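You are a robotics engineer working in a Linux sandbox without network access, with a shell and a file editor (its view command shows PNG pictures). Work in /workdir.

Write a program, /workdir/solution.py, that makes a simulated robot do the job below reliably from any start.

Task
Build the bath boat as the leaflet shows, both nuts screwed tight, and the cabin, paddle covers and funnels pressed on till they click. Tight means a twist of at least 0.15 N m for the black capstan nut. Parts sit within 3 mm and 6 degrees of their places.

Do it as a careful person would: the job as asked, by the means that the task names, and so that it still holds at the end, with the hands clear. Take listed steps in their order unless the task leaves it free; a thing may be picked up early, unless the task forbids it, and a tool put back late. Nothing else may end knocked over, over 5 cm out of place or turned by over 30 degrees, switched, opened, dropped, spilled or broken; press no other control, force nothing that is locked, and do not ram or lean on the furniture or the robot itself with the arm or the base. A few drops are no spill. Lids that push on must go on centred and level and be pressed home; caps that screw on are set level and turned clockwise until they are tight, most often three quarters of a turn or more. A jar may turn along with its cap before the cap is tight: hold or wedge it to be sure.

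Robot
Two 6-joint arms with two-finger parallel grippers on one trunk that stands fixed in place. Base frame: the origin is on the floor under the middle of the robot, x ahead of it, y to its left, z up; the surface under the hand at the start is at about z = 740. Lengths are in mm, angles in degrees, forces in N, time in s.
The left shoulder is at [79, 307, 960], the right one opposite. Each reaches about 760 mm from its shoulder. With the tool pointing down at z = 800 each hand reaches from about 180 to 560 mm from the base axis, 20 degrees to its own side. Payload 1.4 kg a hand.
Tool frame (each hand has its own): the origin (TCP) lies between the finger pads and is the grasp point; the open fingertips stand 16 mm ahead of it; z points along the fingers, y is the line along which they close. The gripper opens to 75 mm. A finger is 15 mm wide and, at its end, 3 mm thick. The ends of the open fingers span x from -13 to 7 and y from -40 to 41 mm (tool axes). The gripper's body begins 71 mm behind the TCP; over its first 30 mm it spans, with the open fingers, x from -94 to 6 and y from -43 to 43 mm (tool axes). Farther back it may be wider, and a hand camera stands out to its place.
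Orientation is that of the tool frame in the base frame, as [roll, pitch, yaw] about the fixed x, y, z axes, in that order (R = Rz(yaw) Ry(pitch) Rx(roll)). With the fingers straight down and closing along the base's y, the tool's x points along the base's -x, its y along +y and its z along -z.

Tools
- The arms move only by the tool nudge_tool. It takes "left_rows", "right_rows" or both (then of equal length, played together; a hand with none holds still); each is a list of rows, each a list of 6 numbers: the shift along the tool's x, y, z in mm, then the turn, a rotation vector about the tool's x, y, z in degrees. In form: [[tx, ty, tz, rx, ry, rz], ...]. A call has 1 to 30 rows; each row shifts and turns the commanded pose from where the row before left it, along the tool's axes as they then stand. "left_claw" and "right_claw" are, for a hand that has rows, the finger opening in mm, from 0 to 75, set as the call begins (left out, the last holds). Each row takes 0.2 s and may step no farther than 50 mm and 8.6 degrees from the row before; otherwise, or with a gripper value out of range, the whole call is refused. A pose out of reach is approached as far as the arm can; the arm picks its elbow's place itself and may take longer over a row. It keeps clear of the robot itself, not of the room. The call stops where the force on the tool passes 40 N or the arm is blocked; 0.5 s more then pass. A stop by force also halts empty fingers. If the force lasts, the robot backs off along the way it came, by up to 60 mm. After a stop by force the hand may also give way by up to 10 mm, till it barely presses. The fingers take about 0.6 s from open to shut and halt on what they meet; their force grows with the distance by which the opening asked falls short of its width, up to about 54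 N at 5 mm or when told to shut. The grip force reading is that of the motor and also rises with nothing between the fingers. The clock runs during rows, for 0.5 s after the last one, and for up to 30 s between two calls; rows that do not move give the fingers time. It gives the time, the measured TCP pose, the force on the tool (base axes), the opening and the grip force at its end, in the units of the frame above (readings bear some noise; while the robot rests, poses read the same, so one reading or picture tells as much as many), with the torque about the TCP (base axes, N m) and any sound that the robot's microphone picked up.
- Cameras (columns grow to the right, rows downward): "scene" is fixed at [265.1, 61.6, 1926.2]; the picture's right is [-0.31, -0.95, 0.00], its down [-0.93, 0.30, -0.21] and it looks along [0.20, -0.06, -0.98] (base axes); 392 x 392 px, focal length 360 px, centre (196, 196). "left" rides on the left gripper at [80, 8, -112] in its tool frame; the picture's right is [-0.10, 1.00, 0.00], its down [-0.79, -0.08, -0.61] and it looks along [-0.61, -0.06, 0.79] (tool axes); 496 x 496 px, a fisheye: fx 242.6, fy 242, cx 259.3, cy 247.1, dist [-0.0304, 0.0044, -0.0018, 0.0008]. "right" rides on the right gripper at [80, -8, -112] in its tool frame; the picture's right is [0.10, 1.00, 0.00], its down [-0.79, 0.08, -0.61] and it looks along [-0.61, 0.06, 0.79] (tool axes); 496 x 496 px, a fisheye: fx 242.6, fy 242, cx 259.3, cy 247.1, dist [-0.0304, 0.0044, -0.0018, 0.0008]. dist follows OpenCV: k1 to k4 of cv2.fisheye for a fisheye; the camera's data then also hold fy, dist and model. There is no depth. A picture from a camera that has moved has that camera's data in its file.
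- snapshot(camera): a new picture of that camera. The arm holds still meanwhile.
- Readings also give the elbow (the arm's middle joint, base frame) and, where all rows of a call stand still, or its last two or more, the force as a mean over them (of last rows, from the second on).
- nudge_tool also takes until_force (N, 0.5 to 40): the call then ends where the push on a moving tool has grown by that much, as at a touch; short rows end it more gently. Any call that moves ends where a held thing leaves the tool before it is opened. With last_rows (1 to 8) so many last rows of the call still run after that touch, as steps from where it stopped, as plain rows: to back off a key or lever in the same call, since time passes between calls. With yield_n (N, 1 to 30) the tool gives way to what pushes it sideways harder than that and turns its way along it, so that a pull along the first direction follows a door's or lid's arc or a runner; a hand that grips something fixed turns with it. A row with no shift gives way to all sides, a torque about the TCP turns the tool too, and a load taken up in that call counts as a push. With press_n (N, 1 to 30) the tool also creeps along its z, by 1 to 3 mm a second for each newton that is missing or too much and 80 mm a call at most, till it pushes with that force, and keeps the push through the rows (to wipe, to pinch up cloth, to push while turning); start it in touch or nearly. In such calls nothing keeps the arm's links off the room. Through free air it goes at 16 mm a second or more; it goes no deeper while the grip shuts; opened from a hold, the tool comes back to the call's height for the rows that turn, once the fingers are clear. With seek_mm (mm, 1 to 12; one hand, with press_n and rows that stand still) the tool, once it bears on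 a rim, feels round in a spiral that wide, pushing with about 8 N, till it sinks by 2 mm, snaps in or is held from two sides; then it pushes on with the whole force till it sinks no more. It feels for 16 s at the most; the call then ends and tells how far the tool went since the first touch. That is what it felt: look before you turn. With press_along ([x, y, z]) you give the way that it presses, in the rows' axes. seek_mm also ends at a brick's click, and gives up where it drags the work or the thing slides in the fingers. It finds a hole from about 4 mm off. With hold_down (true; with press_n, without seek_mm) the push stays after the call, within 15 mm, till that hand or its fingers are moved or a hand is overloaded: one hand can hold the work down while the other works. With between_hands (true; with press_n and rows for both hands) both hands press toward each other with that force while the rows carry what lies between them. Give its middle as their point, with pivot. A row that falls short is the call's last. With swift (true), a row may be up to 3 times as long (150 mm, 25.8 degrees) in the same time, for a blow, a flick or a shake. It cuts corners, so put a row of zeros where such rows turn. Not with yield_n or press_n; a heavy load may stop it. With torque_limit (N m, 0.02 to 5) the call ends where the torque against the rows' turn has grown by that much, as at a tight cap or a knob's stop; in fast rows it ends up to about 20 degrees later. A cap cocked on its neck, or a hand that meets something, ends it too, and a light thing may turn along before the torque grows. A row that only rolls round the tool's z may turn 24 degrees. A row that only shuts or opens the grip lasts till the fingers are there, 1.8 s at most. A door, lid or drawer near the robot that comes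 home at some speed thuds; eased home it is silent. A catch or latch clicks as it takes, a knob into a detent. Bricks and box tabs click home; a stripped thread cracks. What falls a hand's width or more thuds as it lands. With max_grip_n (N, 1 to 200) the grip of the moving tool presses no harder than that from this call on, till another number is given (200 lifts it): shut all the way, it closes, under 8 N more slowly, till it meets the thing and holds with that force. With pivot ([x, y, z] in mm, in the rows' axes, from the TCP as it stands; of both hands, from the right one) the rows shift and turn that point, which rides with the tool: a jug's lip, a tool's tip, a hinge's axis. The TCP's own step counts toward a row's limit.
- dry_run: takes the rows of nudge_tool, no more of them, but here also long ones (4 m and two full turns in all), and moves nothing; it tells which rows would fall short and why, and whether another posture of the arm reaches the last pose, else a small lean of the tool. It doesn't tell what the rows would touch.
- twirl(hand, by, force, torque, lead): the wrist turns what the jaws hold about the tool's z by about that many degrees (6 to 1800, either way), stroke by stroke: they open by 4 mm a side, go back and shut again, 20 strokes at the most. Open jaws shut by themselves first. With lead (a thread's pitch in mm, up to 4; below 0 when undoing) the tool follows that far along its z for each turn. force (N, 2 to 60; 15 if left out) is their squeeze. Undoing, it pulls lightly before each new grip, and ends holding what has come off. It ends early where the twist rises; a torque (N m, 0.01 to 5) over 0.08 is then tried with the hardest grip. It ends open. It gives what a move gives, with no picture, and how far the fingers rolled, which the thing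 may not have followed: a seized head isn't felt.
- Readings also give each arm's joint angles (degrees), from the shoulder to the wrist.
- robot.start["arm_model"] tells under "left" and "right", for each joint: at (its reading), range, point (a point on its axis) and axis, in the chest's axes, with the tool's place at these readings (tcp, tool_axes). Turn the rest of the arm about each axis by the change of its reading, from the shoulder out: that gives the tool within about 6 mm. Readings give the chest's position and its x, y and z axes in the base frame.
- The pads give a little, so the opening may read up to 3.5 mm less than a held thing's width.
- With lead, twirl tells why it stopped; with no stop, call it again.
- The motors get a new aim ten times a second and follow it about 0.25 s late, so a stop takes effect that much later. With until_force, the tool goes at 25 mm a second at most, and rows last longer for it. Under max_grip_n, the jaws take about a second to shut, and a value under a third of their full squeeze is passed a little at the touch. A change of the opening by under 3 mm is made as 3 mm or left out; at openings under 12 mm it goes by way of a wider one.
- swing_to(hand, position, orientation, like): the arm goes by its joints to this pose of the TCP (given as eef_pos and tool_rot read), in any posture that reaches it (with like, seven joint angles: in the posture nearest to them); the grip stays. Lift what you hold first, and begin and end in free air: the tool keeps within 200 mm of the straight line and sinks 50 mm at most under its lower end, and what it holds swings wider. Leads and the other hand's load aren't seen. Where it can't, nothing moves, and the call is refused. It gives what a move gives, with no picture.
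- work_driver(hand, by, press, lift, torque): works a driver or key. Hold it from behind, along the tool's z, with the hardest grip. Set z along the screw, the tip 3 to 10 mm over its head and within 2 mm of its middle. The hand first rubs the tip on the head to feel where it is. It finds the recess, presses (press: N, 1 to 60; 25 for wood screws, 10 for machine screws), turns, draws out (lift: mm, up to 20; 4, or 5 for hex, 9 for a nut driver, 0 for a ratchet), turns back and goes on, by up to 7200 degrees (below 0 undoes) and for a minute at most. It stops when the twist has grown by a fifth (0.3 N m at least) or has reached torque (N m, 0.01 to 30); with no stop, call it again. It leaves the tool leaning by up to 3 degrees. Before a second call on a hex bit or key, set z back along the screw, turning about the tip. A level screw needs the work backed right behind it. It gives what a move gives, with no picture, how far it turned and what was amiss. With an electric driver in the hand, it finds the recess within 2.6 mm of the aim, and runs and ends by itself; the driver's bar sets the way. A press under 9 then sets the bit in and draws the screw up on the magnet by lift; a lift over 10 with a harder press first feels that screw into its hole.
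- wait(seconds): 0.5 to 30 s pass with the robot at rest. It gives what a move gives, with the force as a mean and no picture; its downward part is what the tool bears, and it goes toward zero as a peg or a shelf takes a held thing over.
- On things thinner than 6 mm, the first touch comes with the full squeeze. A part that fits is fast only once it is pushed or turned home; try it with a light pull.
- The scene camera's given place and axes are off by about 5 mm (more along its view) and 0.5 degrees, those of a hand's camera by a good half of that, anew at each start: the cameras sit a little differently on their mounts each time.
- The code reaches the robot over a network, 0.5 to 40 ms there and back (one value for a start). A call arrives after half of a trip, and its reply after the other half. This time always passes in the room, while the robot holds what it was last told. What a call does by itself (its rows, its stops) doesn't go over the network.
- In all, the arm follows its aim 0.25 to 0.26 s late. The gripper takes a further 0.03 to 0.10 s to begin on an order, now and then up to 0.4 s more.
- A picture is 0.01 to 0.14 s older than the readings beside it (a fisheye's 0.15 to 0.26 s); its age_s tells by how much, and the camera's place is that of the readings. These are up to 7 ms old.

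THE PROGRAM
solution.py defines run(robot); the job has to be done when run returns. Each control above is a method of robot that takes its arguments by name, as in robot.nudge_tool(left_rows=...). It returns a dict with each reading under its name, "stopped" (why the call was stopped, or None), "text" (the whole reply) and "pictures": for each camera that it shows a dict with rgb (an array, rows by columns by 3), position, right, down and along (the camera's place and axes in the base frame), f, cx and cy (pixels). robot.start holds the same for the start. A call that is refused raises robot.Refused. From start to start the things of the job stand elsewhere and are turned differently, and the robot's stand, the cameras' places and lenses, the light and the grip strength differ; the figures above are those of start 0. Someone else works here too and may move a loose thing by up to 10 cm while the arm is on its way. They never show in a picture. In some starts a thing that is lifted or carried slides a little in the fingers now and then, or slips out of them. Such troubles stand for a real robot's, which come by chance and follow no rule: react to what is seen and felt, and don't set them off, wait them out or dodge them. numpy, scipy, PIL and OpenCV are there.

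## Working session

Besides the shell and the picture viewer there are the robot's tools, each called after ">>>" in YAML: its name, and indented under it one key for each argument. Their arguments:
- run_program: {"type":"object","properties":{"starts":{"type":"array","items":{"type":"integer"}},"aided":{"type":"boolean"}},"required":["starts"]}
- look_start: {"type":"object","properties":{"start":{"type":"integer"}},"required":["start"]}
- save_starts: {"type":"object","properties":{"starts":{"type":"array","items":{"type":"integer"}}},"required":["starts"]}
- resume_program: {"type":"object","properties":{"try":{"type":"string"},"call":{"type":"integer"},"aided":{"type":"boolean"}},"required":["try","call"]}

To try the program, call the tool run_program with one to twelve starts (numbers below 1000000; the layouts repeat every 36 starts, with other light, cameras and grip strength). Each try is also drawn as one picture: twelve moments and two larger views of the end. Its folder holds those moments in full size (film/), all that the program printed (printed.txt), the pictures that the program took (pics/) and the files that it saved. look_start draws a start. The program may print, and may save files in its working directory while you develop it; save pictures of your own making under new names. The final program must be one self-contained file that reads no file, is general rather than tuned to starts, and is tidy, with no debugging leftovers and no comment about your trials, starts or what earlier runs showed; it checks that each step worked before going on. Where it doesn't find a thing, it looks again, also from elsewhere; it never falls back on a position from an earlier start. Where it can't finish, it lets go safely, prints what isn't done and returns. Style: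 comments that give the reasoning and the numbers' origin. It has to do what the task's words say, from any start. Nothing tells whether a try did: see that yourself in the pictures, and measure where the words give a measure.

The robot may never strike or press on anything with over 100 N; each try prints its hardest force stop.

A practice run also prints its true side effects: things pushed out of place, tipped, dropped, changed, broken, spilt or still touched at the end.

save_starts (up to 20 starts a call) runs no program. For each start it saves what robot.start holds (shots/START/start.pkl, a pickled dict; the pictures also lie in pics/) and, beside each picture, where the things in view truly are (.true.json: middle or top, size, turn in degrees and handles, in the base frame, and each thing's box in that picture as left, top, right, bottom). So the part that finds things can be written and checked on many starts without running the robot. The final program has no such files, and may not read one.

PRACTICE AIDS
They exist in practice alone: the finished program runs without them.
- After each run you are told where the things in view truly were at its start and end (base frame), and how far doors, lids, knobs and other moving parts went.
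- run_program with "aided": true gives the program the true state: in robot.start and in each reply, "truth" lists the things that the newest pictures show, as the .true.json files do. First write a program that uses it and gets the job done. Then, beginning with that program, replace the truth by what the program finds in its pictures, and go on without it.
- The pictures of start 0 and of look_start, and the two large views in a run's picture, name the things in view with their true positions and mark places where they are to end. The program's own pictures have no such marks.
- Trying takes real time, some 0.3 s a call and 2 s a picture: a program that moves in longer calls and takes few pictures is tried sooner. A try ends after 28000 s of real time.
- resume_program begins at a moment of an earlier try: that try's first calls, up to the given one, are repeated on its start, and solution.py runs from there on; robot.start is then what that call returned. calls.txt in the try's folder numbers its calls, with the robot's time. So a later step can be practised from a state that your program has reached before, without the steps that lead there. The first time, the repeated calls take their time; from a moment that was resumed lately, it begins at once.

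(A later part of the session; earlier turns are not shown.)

```bash
cd /workdir; cat src/g_motion.py src/h_plan.py
```

```text
from f_search import *

# -------------------------------------------------------------------- motion

SHELF = 145     # the hand keeps this far ahead, off the shelf under the robot's chest
CELL, CORNER, GRID = 2.0, np.array([100.0, -760.0]), (400, 760)   # the map of the table


def finger_points():
    """Points all over the shut fingers, closest together near their tips."""
    z = np.array([16, 13, 10, 6, 2, -3, -8, -14, -20, -27, -34, -41, -49, -57, -68.0])
    sections = np.array(FINGER)[::-1]
    back, front, thick = (np.interp(z, sections[:, 0], sections[:, k]) for k in (1, 2, 3))
    return np.vstack([np.c_[back + a * (front - back), side * (0.01 + b * thick), z]
                      for side in (1, -1) for a in (0, 0.33, 0.67, 1) for b in (0, 1)])


def body_points():
    """Points on the gripper's body and on its camera, which stands out by 15 mm beyond its lens."""
    def skin(low, high, step):
        grid = np.stack(np.meshgrid(*[np.linspace(a, b, int((b - a) / step) + 2) for a, b in zip(low, high)]), -1).reshape(-1, 3)
        return grid[((grid == low) | (grid == high)).any(1)]
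    camera = apply(shift(80, 0, -112) @ turn(y=-37.7), skin((-17, -28, -25), (17, 28, 5), 20))
    return np.vstack([skin((-94, -46, -205), (8, 46, -71), 30), camera])


FINGER_POINTS, BODY_POINTS = finger_points(), body_points()


def fingers_at(T, opening):
    """The fingers' points for a stack of poses, with one opening or one for each."""
    spread = np.sign(FINGER_POINTS[:, 1:2]) * np.reshape(opening, (-1, 1, 1)) / 2
    return apply(T, FINGER_POINTS) + spread * T[:, None, :3, 1]


def cells(points):
    index = np.rint((points[..., :2] - CORNER) / CELL).astype(int)
    return np.clip(index[..., 0], 0, GRID[0] - 1), np.clip(index[..., 1], 0, GRID[1] - 1)


def grown(image, mm):
    size = 2 * int(mm / CELL) + 1
    return cv2.dilate(image, cv2.getStructuringElement(cv2.MORPH_ELLIPSE, (size, size)))


def convex_region(points):
    mask = np.zeros(GRID, np.uint8)
    return cv2.fillConvexPoly(mask, cv2.convexHull(np.stack(cells(points)[::-1], -1).astype(np.int32)), 1)


def depth_in(mask):
    """How far each cell lies inside a region, in mm."""
    return CELL * cv2.distanceTransform(mask.astype(np.uint8), cv2.DIST_L2, 5)


class Relief:
    """The heights of these things over the table's map; endless outside the room."""

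    def __init__(self, things, room):
        self.height = np.full(GRID, TABLE_Z, np.float32)
        for thing in things:
            i, j = cells(apply(thing.T, thing.shape.corners))
            i, j = np.mgrid[i.min():i.max() + 1, j.min():j.max() + 1].reshape(2, -1)
            eye, R = thing.middle() + 1e5 * UP, thing.T[:3, :3]
            rays = unit(np.c_[CORNER + CELL * np.c_[i, j], 0 * i + TABLE_Z] - eye)
            top = eye[2] + rays[:, 2] * thing.shape.cast(apply(inv(thing.T), eye), rays @ R, UP @ R)[0]
            self.height[i, j] = np.maximum(self.height[i, j], top)
        self.room, self.grown = room, {mm: grown(self.height, mm) for mm in (2, 6, 14)}

    def over(self, points, margin):
        """The least height of each set of points over whatever lies within the margin beside them."""
        return (points[..., 2] - self.grown[margin][cells(points)]).min(-1)

    def admits(self, arm, T):
        """For a stack of poses: whether the gripper's body is clear of things, walls and the other hand."""
        points = apply(T, BODY_POINTS)
        inside = self.room[cells(points)] & (points[..., 0] > SHELF) & (arm.sign * points[..., 1] > -260)
        return inside.all(-1) & (self.over(points, 14) > 5)


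def travel(arm, relief, goal, claw=None):
    """Go to a pose: up as far as the things along the way call for, across by the joints, and down."""
    start, end = arm.q, arm.joints_for(goal)
    count = int(np.abs((end - start) * [1, 1, 1, 1, 1, 0.6]).max() / 3.5) + 2
    T = arm.pose_at(np.linspace(start, end, count))
    points = [apply(T, BODY_POINTS), fingers_at(T, arm.opening)]
    if arm.held:
        points.append(apply(T @ arm.held.T, np.vstack([arm.held.shape.skeleton, arm.held.shape.corners])))
    points = np.concatenate(points, axis=1)
    lowest, lack = points[..., 2].min(1), 20 - relief.over(points, 14)
    lift = np.maximum((lowest + lack).max() - lowest, 0) * (lack.max() > 0)
    T[1:-1, 0, 3] += np.maximum(SHELF + 60 - points[1:-1, :, 0].min(1), 0)

    def upright(pose, height):
        return [raised(pose, h) for h in np.linspace(0, height, int(height / 20) + 2)]
    poses = upright(T[0], lift[0])[1:] + [raised(*pair) for pair in zip(T[1:-1], lift[1:-1])] + upright(T[-1], lift[-1])[::-1]
    arm.follow(np.clip(arm.joints_for(np.array(poses)), LOWEST, HIGHEST), claw, speed=0.7 if arm.held else 1.0)


def viewpoints(arm, target, distance, count=800):
    """Tool poses from which the camera sees the target from that distance, just beyond the fingertips."""
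    pitch, side, roll = np.random.default_rng(0).uniform((130, -30, -100), (200, 30, 100), (count, 3)).T
    R = about(2, heading(target - arm.shoulder) + 0 * roll) @ about(1, pitch) @ about(0, side) @ about(2, roll)
    T = frame(R, target - R @ apply(arm.mount, distance * unit([0, -0.4, 1])))
    return T[arm.margin(arm.joints_for(T)) > 4]
from g_motion import *

# ------------------------------------------------------------------ planning

BACK_OFF = 50.0    # the hand comes and goes along its fingers over this length
REGRASP = 3.0      # the cost of taking a part once more; a lean of 45 degrees costs 1


class Grips:
    """All the ways to hold a thing: the tool's poses in the thing's frame, the pinches, and what each costs."""

    def __init__(self, thing):
        rows, shape = [], thing.shape
        # Where the pinch lies on the pads: how far behind their tips, how far aside, and the cost of that.
        seats = [(8, 0, 0), (5, 0, 0.3), (2.5, 0, 0.8)]
        if (shape.high - shape.low).min() < 12:   # on a flat thing, leaning fingers only get a corner down to it
            seats += [(2.5, 3.5, 1.2), (2.5, -3.5, 1.2)]
        approach = frame(None, np.outer(np.arange(-1, 30, 2.5), -UP))
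        for middle, axis, width, cost in thing.pinches:
            closing, first = np.eye(3)[axis], -np.eye(3)[0 if axis == 2 else 2]
            signs = (1, -1) if thing.folds == 1 or axis == 2 or any(middle[:2]) else (1,)   # symmetry gives the rest
            angles = (0,) if axis == 2 and not thing.folds else range(0, 360, 10)
            for sign, angle, (depth, aside, extra) in product(signs, angles, seats):
                along = rot(angle * closing) @ first
                T = frame(np.c_[np.cross(sign * closing, along), sign * closing, along], middle) @ shift(aside, 0, depth - 16)
                body = np.abs(apply(T, BODY_POINTS) - shape.middle) - (shape.high - shape.low) / 2
                if body.max(1).min() > 10 and (shape.material(fingers_at(T @ approach, width + 2).reshape(-1, 3)) == UNKNOWN).all():
                    rows.append((T, middle, width, cost + extra))
        self.poses, self.middles, self.widths, self.costs = (np.array(column) for column in zip(*rows))


def hold_costs(arm, relief, T, opening, most_lean=55):
    """What it costs to work at each of a stack of tool poses: infinite where it can't be done."""
    cost, opening = np.full(len(T), np.inf), np.minimum(opening + np.zeros(len(T)), 75)
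    lean = np.arccos(np.clip(-T[:, 2, 2], -1, 1)) / RAD
    tips = T[:, 2, 3] + 16 * T[:, 2, 2] - 6 * np.abs(T[:, 2, 0]) - (opening / 2 + 3) * np.abs(T[:, 2, 1])
    k = np.flatnonzero((lean < most_lean) & (tips > TABLE_Z + 0.8))
    back = T[k] @ shift(z=-BACK_OFF)
    joints = arm.joints_for(np.stack([T[k], back, raised(T[k], 45)]))
    margin = arm.margin(joints).min(0)
    k, back, margin = k[margin > 3], back[margin > 3], margin[margin > 3]
    free = relief.admits(arm, T[k]) & relief.admits(arm, back)
    k, back, margin = k[free], back[free], margin[free]
    points = np.concatenate([fingers_at(pose, opening[k]) for pose in (T[k], (T[k] + back) / 2, back)], axis=1)
    sight = unit(T[k, :3, :3] @ (arm.mount[:3, 3] - [0, 0, 16]))[:, 2]   # the steeper the view, the better it aims
    cost[k] = ((lean[k] / 45) ** 2 + 2 * np.maximum(1 - margin / 20, 0) ** 2 + 2 * (1 - sight) ** 2
               + 0.6 * (relief.over(points, 6) < 0.8) + np.where(relief.over(points, 2) < 0.8, np.inf, 0))
    # Within 200 mm of the trunk the robot often refuses a pose.
    cost[k] += (np.maximum(210 - np.minimum(apply(back, BODY_POINTS)[..., 0].min(1), T[k, 0, 3] - 20), 0) / 30) ** 2
    for F in arm.failed:   # within 40 mm and 25 degrees
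        cost += 2 * ((np.linalg.norm(T[:, :3, 3] - F[:3, 3], axis=1) < 40) & ((T[:, :3, :3] * F[:3, :3]).sum((1, 2)) > 2.81))
    return cost


def stop_costs(arm, relief, thing, grips, poses, play=14, most_lean=55):
    """For each pose of a thing and each grip: the cost at the best of the poses that look the same, and which that is."""
    T = (poses[:, None] @ thing.symmetries)[:, :, None] @ grips.poses
    opening = np.broadcast_to(grips.widths + play, T.shape[:3]).ravel()
    cost = hold_costs(arm, relief, T.reshape(-1, 4, 4), opening, most_lean).reshape(T.shape[:3])
    return cost.min(1), cost.argmin(1)


class Table:
    """What is known of the table: the room that the hands may use, and the ground that parts may be laid on."""

    def __init__(self, world, pictures):
        self.world = world
        things = [thing for thing in world.things if thing.T is not None]
        corners = np.vstack([apply(thing.T, thing.shape.corners) for thing in things])
        # The walls look like the table, so they aren't seen. No part lies nearer to one than 95 mm.
        self.room = grown(convex_region(np.vstack([corners] + [arm.shoulder for arm in world.arms])), 80) > 0
        i, j = np.mgrid[2:GRID[0]:4, 2:GRID[1]:4]
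        points = np.stack([CORNER[0] + CELL * i, CORNER[1] + CELL * j, 0 * i + TABLE_Z], -1).reshape(-1, 3)
        votes, count = np.zeros((2, len(points)))
        for picture in pictures:
            P = apply(inv(picture.T), points)
            pixels, distance = picture.project(P), np.linalg.norm(P, axis=1)
            k = np.flatnonzero(picture.shows(pixels) & (distance < 600))
            k = k[~np.isfinite(cast_scene(world.bodies(picture), unit(P[k]))[0])]
            lit = picture.sample(pixels[k], picture.raw).mean(-1) > 0.72 * picture.table.mean()   # the floor is darker
            votes[k] += lit * picture.sample(pixels[k], picture.likeness(TABLE)) / distance[k] ** 2
            count[k] += 1 / distance[k] ** 2
        bare, other = (np.kron(x.reshape(i.shape), np.ones((4, 4))) > 0 for x in (votes > 0.5 * count, votes < 0.5 * count))
        covered = grown((Relief(things, self.room).height > TABLE_Z).astype(np.uint8), 24) > 0
        ground = bare | (convex_region(corners) > 0) & (covered | ~other)
        ground = cv2.morphologyEx(ground.astype(np.uint8), cv2.MORPH_CLOSE, np.ones((13, 13)))
        self.ground = (ground > 0) & (depth_in(self.room) > 40)
        self.reserved = np.zeros(GRID, bool)   # where the boat is to be built

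    def relief(self, without=None):
        return Relief([thing for thing in self.world.things
                       if thing.T is not None and not thing.holder and thing is not without], self.room)

    def stages(self, thing, relief):
        """Poses in which a thing can be laid down, at some twenty roomy places within easy reach."""
        space = depth_in(self.ground & ~self.reserved & (relief.height <= TABLE_Z))
        turned = np.array([turn(z=yaw) @ rest for rest in thing.rests for yaw in
                           np.arange(0, 360 if thing.folds or rest[2, 2] < 0.99 else 1, 15 if thing.shape.radius > 100 else 30)])
        outlines = apply(turned, thing.shape.skeleton)[..., :2]
        i, j = np.nonzero(space[::6, ::6] > 20)
        places = CORNER + 6 * CELL * np.c_[i, j]
        gaps = np.array([space[cells(place + outlines)].min(1) for place in places]).reshape(len(places), len(turned))
        far = np.array([np.linalg.norm(places - arm.shoulder[:2], axis=1) for arm in self.world.arms])
        cost = (np.abs(far.min(0) - 370) + 0.3 * far.max(0)) / 100 - np.minimum(gaps, 45).mean(1) / 15
        chosen, poses = [], []
        for k in np.argsort(cost):
            if gaps[k].max() > 12 and len(chosen) < 22 and (np.linalg.norm(places[chosen] - places[k], axis=1) > 55).all():
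                chosen.append(k)
                poses += list(shift(*places[k], TABLE_Z) @ turned[gaps[k] > 12])
        return np.array(poses).reshape(-1, 4, 4)

    def berth(self, hull, fixed):
        """Where to build the boat, and what lies in the way there.

        The nuts need an upright hand, which reaches about 460 mm from its shoulder; leaning, it reaches 600 with ease.
        """
        others = [thing for thing in self.world.things if thing is not hull and thing.T is not None]
        distances = [depth_in(Relief([thing], self.room).height <= TABLE_Z) for thing in others]
        support = depth_in(self.ground)
        x, y = np.mgrid[-184:151:8, -32:33:8].reshape(2, -1)
        body = np.c_[x, y, 0 * x][(np.abs(y) < np.interp(x, [-151, -150, 85, 150], [9, 37, 37, 2]))]
        envelope = np.vstack([body] + [(x, y, 0) for x in (-40, -25, -10, 5, 20) for y in (-56, -44, 44, 56)])
        x, y, yaw = np.mgrid[370:501:8, -108:109:12, -30:31:6].reshape(3, -1)
        T = frame(about(2, yaw + 90 * np.sign(hull.T[1, 0])), np.c_[x, y, 0 * x + TABLE_Z])
        T = np.concatenate([hull.T[None], T])
        moved = np.arange(len(T)) > 0
        points = apply(T, [(x, 0, 0) for x in (*POSTS, -10, -166, 112)])[..., :2]
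        left, right = (np.linalg.norm(points - arm.shoulder[:2], axis=2) for arm in self.world.arms)

        def excess(value, limit, scale):
            return (np.maximum(value - limit, 0) / scale) ** 2
        cost = (excess(np.minimum(left, right)[:, :2], 405, 22).sum(1) + excess(np.maximum(left, right)[:, 2], 440, 70)
                + excess(right[:, 3:], 560, 50).sum(1) + excess(-points[..., 0].min(1), -330, 25) + 2.0 * moved
                + excess(-points[:, 2, 0], -392, 10)
                + excess(-support[cells(apply(T, body))].min(1), -22, 6) * moved)
        gaps = np.array([distance[cells(apply(T, envelope))].min(1) for distance in distances])
        blocking = gaps < np.where(moved, 20, 10)
        cost += np.array([50 if thing in fixed else 1.5 for thing in others]) @ blocking
        best = np.argmin(cost)
        self.reserved = grown(convex_region(apply(T[best], envelope)), 24) > 0
        return T[best] if best else None, [thing for thing, blocks in zip(others, blocking[:, best]) if blocks and thing not in fixed]


class Route:
    """The cheapest way for a thing to its goal, with either arm, laying it down and taking it anew where that pays.

    Without a goal, any free place on the table will do.
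    """

    def __init__(self, table, thing, grips, goal=None, most_lean=55):
        self.thing, self.grips, self.goal, self.most_lean = thing, grips, goal, most_lean
        self.arms, self.relief = table.world.arms, table.relief(without=thing)
        self.stages, self.onward = np.zeros((0, 4, 4)), np.zeros(0)
        # The cost that remains once an arm holds the thing by a grip
        self.remaining = np.array([self.goal_costs(arm, grips)[0] for arm in self.arms])
        if thing.holder or self.first_hold().cost > REGRASP + 1.5:
            self.stages = table.stages(thing, self.relief)
            cost = np.array([self.stage_costs(arm, grips)[0] for arm in self.arms])   # by arm, stage and grip
            for _ in range(3):
                self.onward = (cost + (grips.costs + self.remaining)[:, None]).min((0, 2)) + REGRASP
                self.onward = self.onward if goal is not None else np.zeros(len(self.stages))
                self.remaining = np.minimum(self.remaining, (cost + self.onward[:, None]).min(1, initial=np.inf))

    def goal_costs(self, arm, grips):
        if self.goal is None:
            return np.full((2, len(grips.poses)), np.inf)
        cost, symmetry = stop_costs(arm, self.relief, self.thing, grips, self.goal[None], 8, self.most_lean)
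        return 1.5 * cost[0] + grips.costs, symmetry[0]

    def stage_costs(self, arm, grips):
        parts = [stop_costs(arm, self.relief, self.thing, grips, poses) for poses in np.array_split(self.stages, 40)]
        return [np.concatenate(column) for column in zip(*parts)]

    def first_hold(self):
        """The cheapest way to take the thing where it lies.

        At the edge of the reach the hand can't choose its heading, so a small thing may be taken askew.
        """
        thing, best = self.thing, SimpleNamespace(cost=np.inf)
        for skew in (0, 12, -12, 24, -24, 36, -36) if thing.shape.radius < 60 else (0,):
            T = shift(*thing.middle()) @ turn(z=skew) @ shift(*-thing.middle()) @ thing.T
            for arm, remaining in zip(self.arms, self.remaining):
                cost, symmetry = stop_costs(arm, self.relief, thing, self.grips, T[None], 14 + abs(skew) / 3)
                total = cost[0] + self.grips.costs + remaining + (3 + abs(skew) / 8 if skew else 0)
                k = np.argmin(total)
                if total[k] < best.cost:
                    S = thing.symmetries[symmetry[0, k]]
                    best = SimpleNamespace(cost=total[k], arm=arm, pose=S @ self.grips.poses[k], skew=skew,
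                                           middle=apply(S, self.grips.middles[k]), width=self.grips.widths[k])
        return best

    def next_stop(self):
        """For the thing as it is held now: the pose to bring it to, and the symmetry if that is its goal."""
        thing, arm = self.thing, self.thing.holder
        slid = np.abs(twist_to(arm.planned, inv(thing.T))) > [3, 3, 3, 6, 6, 6]   # the plan's margins allow for less
        held = SimpleNamespace(poses=(inv(thing.T) if slid.any() else arm.planned)[None], widths=np.array([arm.span]), costs=np.zeros(1))
        cost, symmetry = self.goal_costs(arm, held)
        if len(self.stages):
            costs, symmetries = self.stage_costs(arm, held)
            k = np.argmin(costs[:, 0] + self.onward)
            if costs[k, 0] + self.onward[k] < cost[0]:
                return self.stages[k] @ thing.symmetries[symmetries[k, 0]], None
        if not np.isfinite(cost[0]):
            raise Setback(f'no way to put down the {thing.name}')
        return self.goal @ thing.symmetries[symmetry[0]], thing.symmetries[symmetry[0]]
```

```bash
cd /workdir; cat src/i_hands.py src/j_job.py; cat dev/spy.py dev/tail_steps.py dev/build.py dev/sub.py
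```

```text
from h_plan import *

# ------------------------------------------------------------------ handling

SQUEEZE = 30   # N: holds the heaviest part ten times over, and is harmless to hard plastic


class Hands:
    """Takes, lays down and fits parts, aiming by the hand's own camera."""

    def __init__(self, world, table, boat):
        self.world, self.table, self.boat = world, table, boat

    def use(self, arm):
        """Only one arm works at a time; the other waits, raised, on its own side."""
        for other in self.world.arms:
            rest = PARKED + [12 * other.sign, 0, 0, 0, 0, 0]
            if other is not arm and np.abs(other.q - rest).max() > 5:
                travel(other, self.table.relief(), other.pose_at(rest))

    def see(self, arm, *things):
        """Take a picture and fit these things in it, in this order. Returns those that were found."""
        world, found = self.world, []
        picture = world.look(arm)
        for thing in things:
            if thing.holder:
                world.jostle([thing], 0.15, 0.3)
                upsets = [world.sliding([thing], 3, 8)]
            elif thing not in self.boat:
                upsets = [world.sliding([thing], 8, 10)]
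            else:
                upsets = [] if set(found) & set(self.boat) else [world.sliding(self.boat, 8, 4)]
            if world.observe(picture, thing, 0.33, upsets):
                found.append(thing)
        return found

    def landmarks(self, base):
        """The big parts of the boat, from the bottom up to the base."""
        return [thing for thing in self.boat if thing is base or thing.name in ('hull', 'deck', 'roof')]

    def pick(self, thing, hold):
        arm, world = hold.arm, self.world

        def tool(back):
            middle = apply(thing.T, hold.middle)
            return shift(*middle) @ turn(z=hold.skew) @ shift(*-middle) @ thing.T @ hold.pose @ shift(z=-back)
        self.use(arm)
        arm.aimed = tool(0)
        travel(arm, self.table.relief(), tool(BACK_OFF), hold.width + 16 + abs(hold.skew) / 3)
        for back in (BACK_OFF, 18):
            arm.settle(tool(back), back / 5, turn_tolerance=3)
            world.jostle([thing], 1.5, 1.5)
            if not self.see(arm, thing):
                raise Setback(f'the {thing.name} is not where it was')
        arm.settle(tool(0), 1.2, turn_tolerance=1.5, tries=3)
        T = inv(arm.pose()) @ thing.T
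        arm.grip(0, max_grip_n=SQUEEZE)
        if not hold.width - 5 < arm.opening < hold.width + 2 + abs(hold.skew) / 3:
            raise Setback(f'the fingers missed the {thing.name}')
        # The fingers centre the pinch between them and turn it square to themselves.
        middle = apply(T, hold.middle)
        closing = T[:3, :3] @ hold.pose[:3, 1]
        square = frame(rot(unit(np.cross(closing, [0, 1, 0])) * angle_between(closing, [0, 1, 0])))
        pinch = middle * [1, 0, 1]
        world.place(thing, shift(*pinch) @ square @ shift(*-middle) @ T, [1.5, 0.5, 1, 1.5, 3, 1.5], arm, pinch)
        arm.held, arm.pinch, arm.span, arm.planned = thing, pinch, arm.opening, hold.pose
        arm.step_to(raised(arm.pose(), 35), learn=False, speed=0.2)
        self.see(arm, thing)

    def release(self, arm, play):
        thing = arm.held
        T = thing.pose()
        arm.held = None
        self.world.place(thing, T, LYING)
        arm.grip(arm.span + 2 + play)
        arm.step_to(arm.pose() @ shift(z=-BACK_OFF), learn=False, speed=0.25)
        arm.swing(arm.command)

    def put_down(self, thing, T):
        arm = thing.holder
        arm.aimed = T @ inv(thing.T)
        travel(arm, self.table.relief(), raised(arm.aimed, 20))
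        self.see(arm, thing)
        arm.settle(raised(T, 5) @ inv(thing.T), 2.5, turn_tolerance=2)
        arm.step_to(raised(T, -2.5) @ inv(thing.T), learn=False, speed=0.1)
        self.release(arm, 14)
        self.world.place(thing, laid_flat(thing, thing.T), LYING)
        if not self.see(arm, thing):
            raise Setback(f'the {thing.name} is not where it was put')

    def insert(self, thing, slot, base, symmetry):
        """Slide a held part onto its place.

        The parts have about 0.6 mm of play, and the arm lands as far off from stroke to stroke.
        So it tries with a light touch till the part sinks; rubbing or pressing would drag the boat.
        """
        arm, world = thing.holder, self.world

        def seat():
            return base.T @ slot.T @ symmetry

        def tool(height):
            return raised(seat(), height) @ inv(thing.T)

        def offset():
            return thing.pose()[:3, 3] - seat()[:3, 3]
        arm.aimed = tool(0)
        travel(arm, self.table.relief(), tool(slot.depth + 15))
        world.jostle(self.boat, 2, 0.7)
        self.see(arm, thing, *self.landmarks(base))
        aims = np.mgrid[-3:3.1:0.25, -3:3.1:0.25].reshape(2, -1).T
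        chance, lead = (1 + (aims ** 2).sum(1)) ** -2.0, None   # of the part being truly centred when it seems to be there
        for attempt in range(30):
            aim = aims[np.argmax(chance)]
            new, way = arm.come_down(shift(*aim) @ tool(slot.depth + 3), lead)
            lead = new if lead is None else lead + (new - lead) / min(attempt + 1, 3)
            self.see(arm, thing, *self.landmarks(base))
            print('   hover', aim, offset(), twist_to(seat(), thing.pose())[3:])
            if np.linalg.norm(offset()[:2] - aim) > 1.3:
                continue
            chance *= 1 - 0.6 * np.exp(-0.5 * ((aims - offset()[:2]) ** 2).sum(1) / 0.55 ** 2)
            arm.go_on(offset()[2] - slot.depth + 5.5, way)
            print('   down', offset() - slot.depth * UP, arm.force)
            if offset()[2] < slot.depth - 2.5:
                break
            world.jostle(self.boat, 0.3, 0.1)
        else:
            raise Setback(f'the {thing.name} does not go on')
        for _ in range(2):
            if offset()[2] > 1.5:
                arm.go_on(offset()[2] + 3, 0)
            print('   home', offset(), arm.force)

    def screw(self, arm, thing, seat):
        for _ in range(3):
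            arm.twirl(by=1080, force=20, torque=0.25, lead=1.5)
            print('   twirl', thing.pose()[:3, 3] - seat[:3, 3], [l for l in arm.reply['text'].split('\n') if not l.startswith(('left_', 'right_', 'chest'))], arm.reply[arm.side + '_torque'])
            self.world.look(arm)
            if arm.reply['stopped']:
                break

    def misfit(self, arm, thing, slot, base):
        """Look at a part on the boat. Returns the twist by which it is off its seat."""
        world = self.world
        seats = base.T @ slot.T @ thing.symmetries
        S = thing.symmetries[np.argmax((seats[:, :3, :3] * thing.T[:3, :3]).sum((1, 2)))]
        world.tie(thing, base, base.T @ slot.T @ S, [0.7, 0.7, 3, 2, 2, 1.5])
        world.jostle(self.boat, 1, 0.4)
        self.see(arm, *[other for other in self.landmarks(base) if other is not thing], thing)
        print('   misfit', twist_to(base.T @ slot.T @ S, thing.T))
        return twist_to(base.T @ slot.T @ S, thing.T)

    def press(self, thing, spot):
        """Press on a spot with shut fingertips, harder and harder, till it clicks."""
        relief, target = self.table.relief(), apply(thing.T, spot)
        yaw, lean, side = np.mgrid[0:360:15, -15:16:5, -15:16:5].reshape(3, -1)
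        T = frame(about(2, yaw) @ about(1, 180 + lean) @ about(0, side), target + 4 * UP) @ shift(z=-16)
        costs = np.array([hold_costs(arm, relief, T, 0) for arm in self.world.arms]) + (lean ** 2 + side ** 2) / 400
        which, k = np.unravel_index(np.argmin(costs), costs.shape)
        arm = self.world.arms[which]

        def tool(height):
            return frame(T[k], apply(thing.T, spot) + height * UP) @ shift(z=-16)
        print('   press', arm.side, yaw[k], lean[k], side[k], costs.min())
        self.use(arm)
        arm.aimed = tool(0)
        travel(arm, relief, tool(25))
        arm.grip(0)
        self.world.jostle(self.boat, 1, 0.4)
        self.see(arm, *self.landmarks(thing))
        lead, way = arm.come_down(tool(3))
        arm.go_on(8, way)
        touch, clicks = arm.command, arm.clicks
        for force in (10, 18, 25, 31, 35):
            arm.push(touch, force)
            print('   pushed', force, apply(arm.pose(), (0, 0, 16)) - apply(thing.T, spot), arm.force)
            if arm.clicks > clicks:
                break
        arm.push(touch, 0)
        arm.step_to(tool(45), learn=False, speed=0.25)
        return arm
from i_hands import *

# ----------------------------------------------------------------------- job

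# Survey poses of the left hand (the right one's are mirrored): x, y, z, the way it faces, its tilt forward.
LOOKOUTS = ((400, 170, 970, -20, 18), (330, 130, 950, -15, 0), (340, 340, 950, 5, 0), (420, 390, 940, 40, 22),
            (520, 350, 920, 5, 30), (500, 140, 920, -10, 30))


class Job:
    def __init__(self, robot):
        self.robot, self.things = robot, kit()
        self.world = World(robot, self.things)
        self.part = {thing.name: thing for thing in self.things}
        self.pictures = []

    def lookout(self, arm, k):
        x, y, z, facing, tilt = LOOKOUTS[k]
        return arm.joints_for(shift(x, arm.sign * y, z) @ turn(z=arm.sign * facing) @ turn(y=180 - tilt))

    def park(self, arm):
        arm.follow([PARKED + [12 * arm.sign, 0, 0, 0, 0, 0]], claw=75)

    def glance(self, arm, q):
        """Go to q, take a picture and calibrate on the fingers and the hull."""
        world, hull = self.world, self.part['hull']
        arm.follow(q)
        picture = world.look(arm)
        self.pictures.append(picture)
        world.observe(picture)
        if hull.T is None:
            for score, T in sightings(world, [picture], hull)[:1]:
                if score > 0.45:
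                    world.place(hull, shift(T[0, 3], T[1, 3], TABLE_Z) @ turn(z=heading(T[:, 0])), [25, 25, 0.1, 0.05, 0.05, 6])
        if hull.T is not None:
            world.observe(picture, hull)

    def calibrate(self, arm):
        visited, home = [arm.q], self.lookout(arm, 0)
        for k in range(8):
            target = apply(self.part['hull'].T, [60 * (k % 3 - 1), 0, 20])
            T = viewpoints(arm, target, (330, 260)[k % 2])
            x, y, z = np.concatenate([apply(T, BODY_POINTS), fingers_at(T, 75)], axis=1).T
            # The room isn't known yet, but this box over the middle of the table is free.
            options = arm.joints_for(T[((x > SHELF) & (x < 620) & (np.abs(y) < 480) & (z > TABLE_Z + 110)).all(0)])
            if len(options):
                apart = np.linalg.norm((options[:, None] - visited) * [1, 1, 1, 1, 1, 0.4], axis=2).min(1)
                visited.append(options[np.argmax(apart)])
                self.glance(arm, [home, visited[-1]])
        arm.follow([home])

    def survey(self):
        for arm in self.world.arms:
            arm.swing(PARKED + [12 * arm.sign, 0, 0, 0, 0, 0])
        doubt = self.world.P.copy()
        for arm in self.world.arms:
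            for k in range(len(LOOKOUTS)):
                self.glance(arm, [self.lookout(arm, k)])
            self.calibrate(arm)
            self.park(arm)
        # The first pictures were fitted from a poor guess, so start the filter anew from where it has got to.
        hull = self.part['hull']
        for _ in range(2):
            self.world.P = doubt.copy()
            self.world.loosen(hull, [25, 25, 0.1, 0.05, 0.05, 6])
            self.world.review(self.pictures[::-1], [None, hull])

    def take_stock(self):
        """Find all parts in the survey's pictures. The small pale ones come last: they resemble patches of the cabin."""
        world, part = self.world, self.part
        pale = [part['ballast bar'], part['wheelhouse']]
        assign(world, self.pictures, [thing for thing in self.things if thing.T is None and thing.colours and thing not in pale])
        assign(world, self.pictures, pale)
        if part['wheels'].T is not None and part['mast'].T is not None:
            wheels, mast = part['wheels'].middle(), part['mast'].middle()
            T = shift(*wheels[:2], TABLE_Z) @ turn(z=heading(mast - wheels) - heading(SOCKET))
            world.place(part['holder'], T, LYING)
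            plate = footprint(part['holder'], T)
            for thing in self.things:   # what overlaps the holder's plate may lean on it
                if thing.T is not None and thing.stands is thing.rests and thing.pinches:
                    if min(gap_to(plate, corner) for corner in apply(thing.T, thing.shape.corners)) < 2:
                        world.loosen(thing, [0, 0, 4, 8, 8, 0])
        world.review(self.pictures, [thing for thing in self.things if thing.T is not None and thing.colours])
        self.table = Table(world, self.pictures)
        self.boat, self.grips, self.pictures = [part['hull']], {}, []
        self.hands = Hands(world, self.table, self.boat)

    def fetch(self, thing, goal, most_lean=55):
        """Get the thing into a hand that can bring it to its goal. Returns the symmetry it will get there with."""
        if thing.shape not in self.grips:
            self.grips[thing.shape] = Grips(thing)
        for _ in range(5):
            route = Route(self.table, thing, self.grips[thing.shape], goal, most_lean)
            if not thing.holder:
                hold = route.first_hold()
                if not np.isfinite(hold.cost):
                    raise Setback(f'no way to take the {thing.name}')
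                self.hands.pick(thing, hold)
            T, symmetry = route.next_stop()
            if symmetry is not None:
                return symmetry
            self.hands.put_down(thing, T)
            if goal is None:
                return None
        raise Setback(f'the {thing.name} gets no nearer to its place')

    def moor(self):
        hull = self.part['hull']
        T, blocking = self.table.berth(hull, [self.part['holder'], self.part['deck']])
        for thing in blocking:
            self.fetch(thing, None)
        if T is not None:
            self.fetch(hull, T)
            self.hands.put_down(hull, T)

    def mount(self, slot):
        thing, base = self.part[slot.part], self.part[slot.base]
        symmetry = self.fetch(thing, base.T @ slot.T, 3 if slot.threaded else 55)
        arm, hands = thing.holder, self.hands
        hands.insert(thing, slot, base, symmetry)
        if slot.threaded:
            hands.screw(arm, thing, base.T @ slot.T)
        hands.release(arm, 8)
        self.boat.append(thing)
        hands.misfit(arm, thing, slot, base)
        if slot.spot:
            arm = hands.press(thing, slot.spot)
            hands.misfit(arm, thing, slot, base)
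# development only: logging wrappers; exec'd inside the built solution
import pickle,time,contextlib,traceback,sys,os
np.set_printoptions(precision=1,suppress=True,linewidth=200)
LOOKS=open('looks.pkl','wb');REC=[None];BASE=[0]
def ncall(): return REC[0].n+BASE[0]
def _wrap(cls,name,before=None,after=None):
    f=getattr(cls,name)
    def g(self,*a,**k):
        if before: before(self,*a,**k)
        r=f(self,*a,**k)
        if after: after(self,r,*a,**k)
        return r
    setattr(cls,name,g)
_seen=[]
def _obs(w,r,p,thing=None,*a,**k):
    if thing is None or getattr(p,'n',None)!=REC[0].n: return
    _seen.append(f"{thing.name.split()[-1][:5]}{'' if r else '!'} {w.last.score:.2f}/{w.last.support:.2f}/{w.last.length:.0f}")
    pickle.dump((p.n,p.T,p.arm.side,p.arm.mount,p.arm.opening,thing.name,w.last.T,w.last.score,bool(r),{t.name:inv(p.T)@t.pose() for t in w.things if t.T is not None}),LOOKS);LOOKS.flush()
def _look(w,p,arm): p.n=REC[0].n;_seen.clear()
_wrap(World,'observe',after=_obs);_wrap(World,'look',after=_look)
_wrap(Hands,'see',after=lambda h,r,arm,*t,**k: print(f'  #{REC[0].n} see',' '.join(_seen)))
def lean(T): return round(float(np.degrees(np.arccos(np.clip(-T[2,2],-1,1)))))
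_wrap(Hands,'pick',lambda h,t,hold: print(f' pick {t.name} {hold.arm.side} at',t.middle()[:2].round(),'lean',lean(t.T@hold.pose),'w',hold.width,'skew',hold.skew,f'cost {hold.cost:.1f} call',ncall()),
      lambda h,r,t,hold: print('  held: span',hold.arm.span,'pinch',apply(t.T,hold.middle),'planned',apply(inv(hold.pose),hold.middle),'turned',twist_to(inv(hold.pose),t.T)[3:]))
_wrap(Hands,'put_down',lambda h,t,T: print(f' put {t.name} at',apply(T,t.shape.middle)[:2].round(),'lean',lean(T@inv(t.T)),'call',ncall()))
_wrap(Hands,'insert',lambda h,t,s,b,S,*a: print(f' insert {t.name} lean',lean(b.T@s.T@S@inv(t.T)),'call',ncall()))
def _read(a,r,reply):
    extra={k:v for k,v in reply.items() if not k.startswith(('left','right','chest')) and k not in('t','text','pictures','truth','arm_model') and v}
    if extra and REC[0]: print(f'  #{REC[0].n}',extra)
_wrap(Arm,'read',after=_read)
def save_job(job,step):
    r=job.robot;pics=job.pictures;job.pictures=[];job.robot=job.world.robot=None;g=job.grips;job.grips={}
    for a in job.world.arms: a.robot=None;a.reply={k:v for k,v in a.reply.items() if k!='pictures'}
    state=dict(P=job.world.P,table=job.world.table,arms=[{k:v for k,v in vars(a).items() if k not in('robot','held')} for a in job.world.arms],
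      things={t.name:t.T for t in job.things},tab={k:v for k,v in vars(job.table).items() if k!='world'},boat=[t.name for t in job.boat],step=step,call=ncall(),t=r.last['t'])
    pickle.dump(state,open(f'state{step}.pkl','wb'))
    job.robot=job.world.robot=r;job.pictures=pics;job.grips=g
    for a in job.world.arms: a.robot=r
def load_job(rec):
    """Find the saved state whose clock and pose match the resumed start."""
    import glob
    for f in sorted(glob.glob('/workdir/runs/*/state*.pkl'),reverse=True):
        st=pickle.load(open(f,'rb'))
        if abs(st['t']-rec.start['t'])<0.15: break
    else: raise RuntimeError('no state')
    start=dict(rec.start);first=pickle.load(open('/workdir/shots/0/start.pkl','rb'))
    rec.start={**first,**{k:v for k,v in start.items() if k!='pictures'}}
    job=Job(rec);job.world.P=st['P'];job.world.table=st['table']
    for a,v in zip(job.world.arms,st['arms']): vars(a).update(v)
    for t in job.things: t.T=st['things'][t.name]
    job.table=Table.__new__(Table);vars(job.table).update(st['tab']);job.table.world=job.world
    job.boat=[job.part[n] for n in st['boat']];job.hands=Hands(job.world,job.table,job.boat);job.grips={};BASE[0]=st['call']
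    print('resumed',f);return job,st['step']
def drive(robot,steps_of,last=99):
    rec=REC[0]=Recorder(robot);out=[]
    with open('log.txt','w',buffering=1) as f, contextlib.redirect_stdout(f):
        try:
            if robot.start['t']>1: job,done=load_job(rec)
            else: job,done=Job(rec),-1
            for k,(name,step) in enumerate(steps_of(job)):
                if done<k<=last:
                    t0=time.process_time();print('==',k,name,'call',ncall());step();save_job(job,k);out.append(f'{k}:{ncall()}');print(f'   cpu {time.process_time()-t0:.0f}')
        except BaseException as e:
            traceback.print_exc(file=f);out.append(repr(e)[:150])
    print(' '.join(out))
exec(open('/workdir/dev/spy.py').read())
def steps_of(job):
    return [('survey',lambda:(job.survey(),job.take_stock())),('moor',job.moor)]+[(s.part,lambda s=s:job.mount(s)) for s in SLOTS]
def run(robot): drive(robot,steps_of)
# concatenates src/*.py into solution.py; with an argument appends dev/<arg>.py as a development tail
import glob,re,sys
parts=[]
for f in sorted(glob.glob('/workdir/src/[a-z]_*.py')):
    parts.append(re.sub(r'^from [a-z]_\w+ import \*\n','',open(f).read(),flags=re.M).strip('\n'))
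text='\n\n\n'.join(parts)+'\n'
if len(sys.argv)>1:
    text="import os\nos.environ['OMP_NUM_THREADS']=os.environ['OPENBLAS_NUM_THREADS']='1'\n"+text+"\n\nimport sys\nsys.path.insert(0,'/workdir/dev')\nfrom harness import *\n"+open(f'/workdir/dev/{sys.argv[1]}.py').read()
open('/workdir/solution.py','w').write(text)
def sub(p,*pairs):
    p='/workdir/'+p;s=open(p).read()
    for a,b in pairs:
        assert a in s,(p,a)
        s=s.replace(a,b)
    open(p,'w').write(s)
def between(p,a,b,new):
    p='/workdir/'+p;s=open(p).read();i=s.index(a);j=s.index(b,i) if b else len(s)
    open(p,'w').write(s[:i]+new+s[j:])
```

```bash
cd /workdir; ls runs; ls runs/022*; cat dev/lk.py dev/t_q.py dev/harness.py
```

```text
002_start1
003_start0
004_start0
005_start0
006_start2
007_start3
008_start10
008_start14
008_start2
009_start10
009_start2
010_start9
011_start9
012_start1
012_start11
012_start4
012_start8
013_start1
013_start11
013_start16
013_start8
014_start4
014_start9
015_start9
016_start9
017_start9
018_start9
019_start9
020_start9
021_start9
022_start9
calls.pkl
calls.txt
film
film.png
log.txt
looks.pkl
pics
printed.txt
solution.py
state4.pkl
state5.pkl
state6.pkl
state7.pkl
state8.pkl
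state9.pkl
# python3 lk.py RUN n1 n2:name ... [half=..] [N=..] [raw=1]: overlays of recorded looks
from tools import *
def main(run,*args):
    opt=dict(a.split('=') for a in args if '=' in a);N=int(opt.get('N',330));K={t.name:t for t in kit()}
    want=[a.split(':') for a in args if '=' not in a];ns={int(w[0]) for w in want}
    C={}
    with open(f'/workdir/runs/{run}/calls.pkl','rb') as f:
        for i in range(max(ns)+1):
            c=pickle.load(f)
            if i in ns: C[i]=c
    L=stream(f'/workdir/runs/{run}/looks.pkl');ims=[]
    for w in want:
        n=int(w[0]);ls=[l for l in L if l[0]==n];_,T,side,mount,op,_,_,_,_,poses=ls[-1]
        p=Picture(unpack(C[n][2])['pictures'][side]);p.T=T
        names=[l[5] for l in ls];focus=[k for k in K if w[1] in k][0] if len(w)>1 else names[0]
        items=[(K[k].shape,poses[k]) for k in names];hand=[(hand_shapes(op),inv(mount)),(HAND_BODY,inv(mount))]
        if 'fing' in opt: items.append(hand.pop(0))
        c=p.project(apply(poses[focus],K[focus].shape.middle));half=float(opt.get('half',55))
        if half>200: c=np.array([248,248.])
        if 'raw' in opt: ims.append(overlay(p,[],N,c,half))
        if opt.get('raw')!='2': ims.append(label(overlay(p,items,N,c,half,hand+[(K[k].shape,poses[k]) for k in poses if k not in names]),str(n)))
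    out(grid(ims,min(len(ims),int(opt.get('cols',4)))))
if __name__=='__main__': main(*sys.argv[1:])
# offline feasibility of the whole plan on the saved starts (true poses)
from tools import *
import os
GR={}
def fake(s):
    st=pickle.load(open(f'/workdir/shots/{s}/start.pkl','rb'))
    j=Job(SimpleNamespace(start=st));TR=truths(s);rng=np.random.default_rng(s)
    for th in j.things:
        if th.name in TR:
            t=TR[th.name];P=true_poses(t,th)
            if 'funnel' in th.name: P=[frame(turn(z=t['yaw'])@turn(x=t['tilt']),t['centre'])@shift(*-th.shape.middle)]
            if th.name=='wheels': P=[frame(turn(z=t['yaw']),t['centre'])]
            th.T=laid_flat(th,P[0] if 'cover' not in th.name else P[s%2])
    if 'wheels' in TR and 'mast' in TR: j.part['holder'].T=shift(*TR['wheels']['centre'][:2],740)@turn(z=TR['mast']['yaw'])
    j.table=Table(j.world,[]);j.table.ground=(grown(j.table.ground.astype(np.uint8),16)>0)&(depth_in(j.table.room)>40)
    return j
def play(j,th,goal,lean=55):
    if th.T is None: return '-'
    if th.shape not in GR: GR[th.shape]=Grips(th)
    g=GR[th.shape];o=''
    for _ in range(4):
        r=Route(j.table,th,g,goal,lean);h=r.first_hold();c=h.cost
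        if not np.isfinite(c):
            if goal is not None: th.T=goal
            return o+'XXX'
        arm=h.arm;th.T=shift(*th.middle())@turn(z=h.skew)@shift(*-th.middle())@th.T;o+='~'*(h.skew!=0);T=th.T@h.pose;ln=lambda T:int(round(np.degrees(np.arccos(-T[2,2].clip(-1,1)))))
        th.T=inv(T)@th.T;th.holder=arm;arm.opening=h.width-2;arm.held=th
        P,sym=r.next_stop();o+=f'{arm.side[0].upper()}{ln(T)}>{ln(P@inv(th.T))}'+(f'w{h.width:.0f}' if len(th.pinches)>1 else '')+' '
        th.T=P;th.holder=arm.held=None
        if sym is not None or goal is None: return o
    return o+'LOOP'
if __name__=='__main__':
  for s in map(int,sys.argv[1:]):
    j=fake(s);hull=j.part['hull'];t0=time.time();GR={t.shape:GR[t.name] for t in j.things if t.name in GR}
    B,block=j.table.berth(hull,[j.part['holder'],j.part['deck']])
    o=[f'{s}: ({hull.T[0,3]:.0f},{hull.T[1,3]:.0f},{heading(hull.T[:,0]):.0f})'+('' if B is None else f'->({B[0,3]:.0f},{B[1,3]:.0f},{heading(B[:,0]):.0f})')]
    for th in block: o.append('clr '+th.name.split()[-1][:4]+' '+play(j,th,None))
    if B is not None: o.append('hull '+play(j,hull,B))
    for sl in SLOTS:
        th=j.part[sl.part]
        if j.part[sl.base].T is None: continue
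        goal=j.part[sl.base].T@sl.T
        o.append(sl.part.split()[-1][:4]+' '+play(j,th,goal,3 if 'nut' in sl.part else 55));th.T=goal
    GR={t.name:GR[t.shape] for t in j.things if t.shape in GR}
    print('|'.join(o if os.environ.get('ALL') else o[:1]+[x for x in o[1:] if 'XXX' in x or '~' in x or 'LOOP' in x or x.count('>')>2 or x[:4]=='deck']),f'{time.time()-t0:.0f}s',flush=True)
import pickle,cv2,numpy as np,time,traceback,copy
cv2.setNumThreads(1)
def pack(r):
    r=dict(r)
    if r.get('pictures'):
        r['pictures']={k:{**p,'rgb':cv2.imencode('.png',np.asarray(p['rgb']),[cv2.IMWRITE_PNG_COMPRESSION,1])[1]} for k,p in r['pictures'].items()}
    return r
def unpack(r):
    r=dict(r)
    if r.get('pictures'):
        r['pictures']={k:{**p,'rgb':cv2.imdecode(p['rgb'],cv2.IMREAD_COLOR)} for k,p in r['pictures'].items()}
    return r
class Recorder:
    """Logs every call and its reply to calls.pkl (a stream of pickles)."""
    def __init__(s,robot):
        s.robot=robot;s.start=robot.start;s.Refused=robot.Refused;s.n=0;s.f=open('calls.pkl','wb');s.put('start',{},robot.start);s.last=robot.start
    def put(s,name,kw,r): pickle.dump((name,kw,pack(r)),s.f);s.f.flush()
    def __getattr__(s,name):
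        if name.startswith('__'): raise AttributeError(name)
        def call(**kw):
            r=getattr(s.robot,name)(**kw);s.n+=1;s.put(name,kw,r);s.last=r if 't' in r else s.last;return r
        return call
def stream(path):
    L=[]
    with open(path,'rb') as f:
        while True:
            try: L.append(pickle.load(f))
            except EOFError: return L
class Ended(BaseException): pass
class Replay:
    class Refused(Exception): pass
    def __init__(s,run,n=0):
        s.L=stream(f'/workdir/runs/{run}/calls.pkl');s.start=unpack(s.L[0][2]);s.n=n
    def __getattr__(s,name):
        if name.startswith('__'): raise AttributeError(name)
        def call(**kw):
            k=s.n+1
            while k<len(s.L) and s.L[k][0]!='snapshot': k+=1
            if name!='snapshot':
                k-=1
                while s.L[k][0]=='snapshot': k-=1
                return {**s.L[k][2],'stopped':None,'text':''}
            if k>=len(s.L): raise Ended(k)
            s.n=k;return unpack(s.L[k][2])
        return call
```

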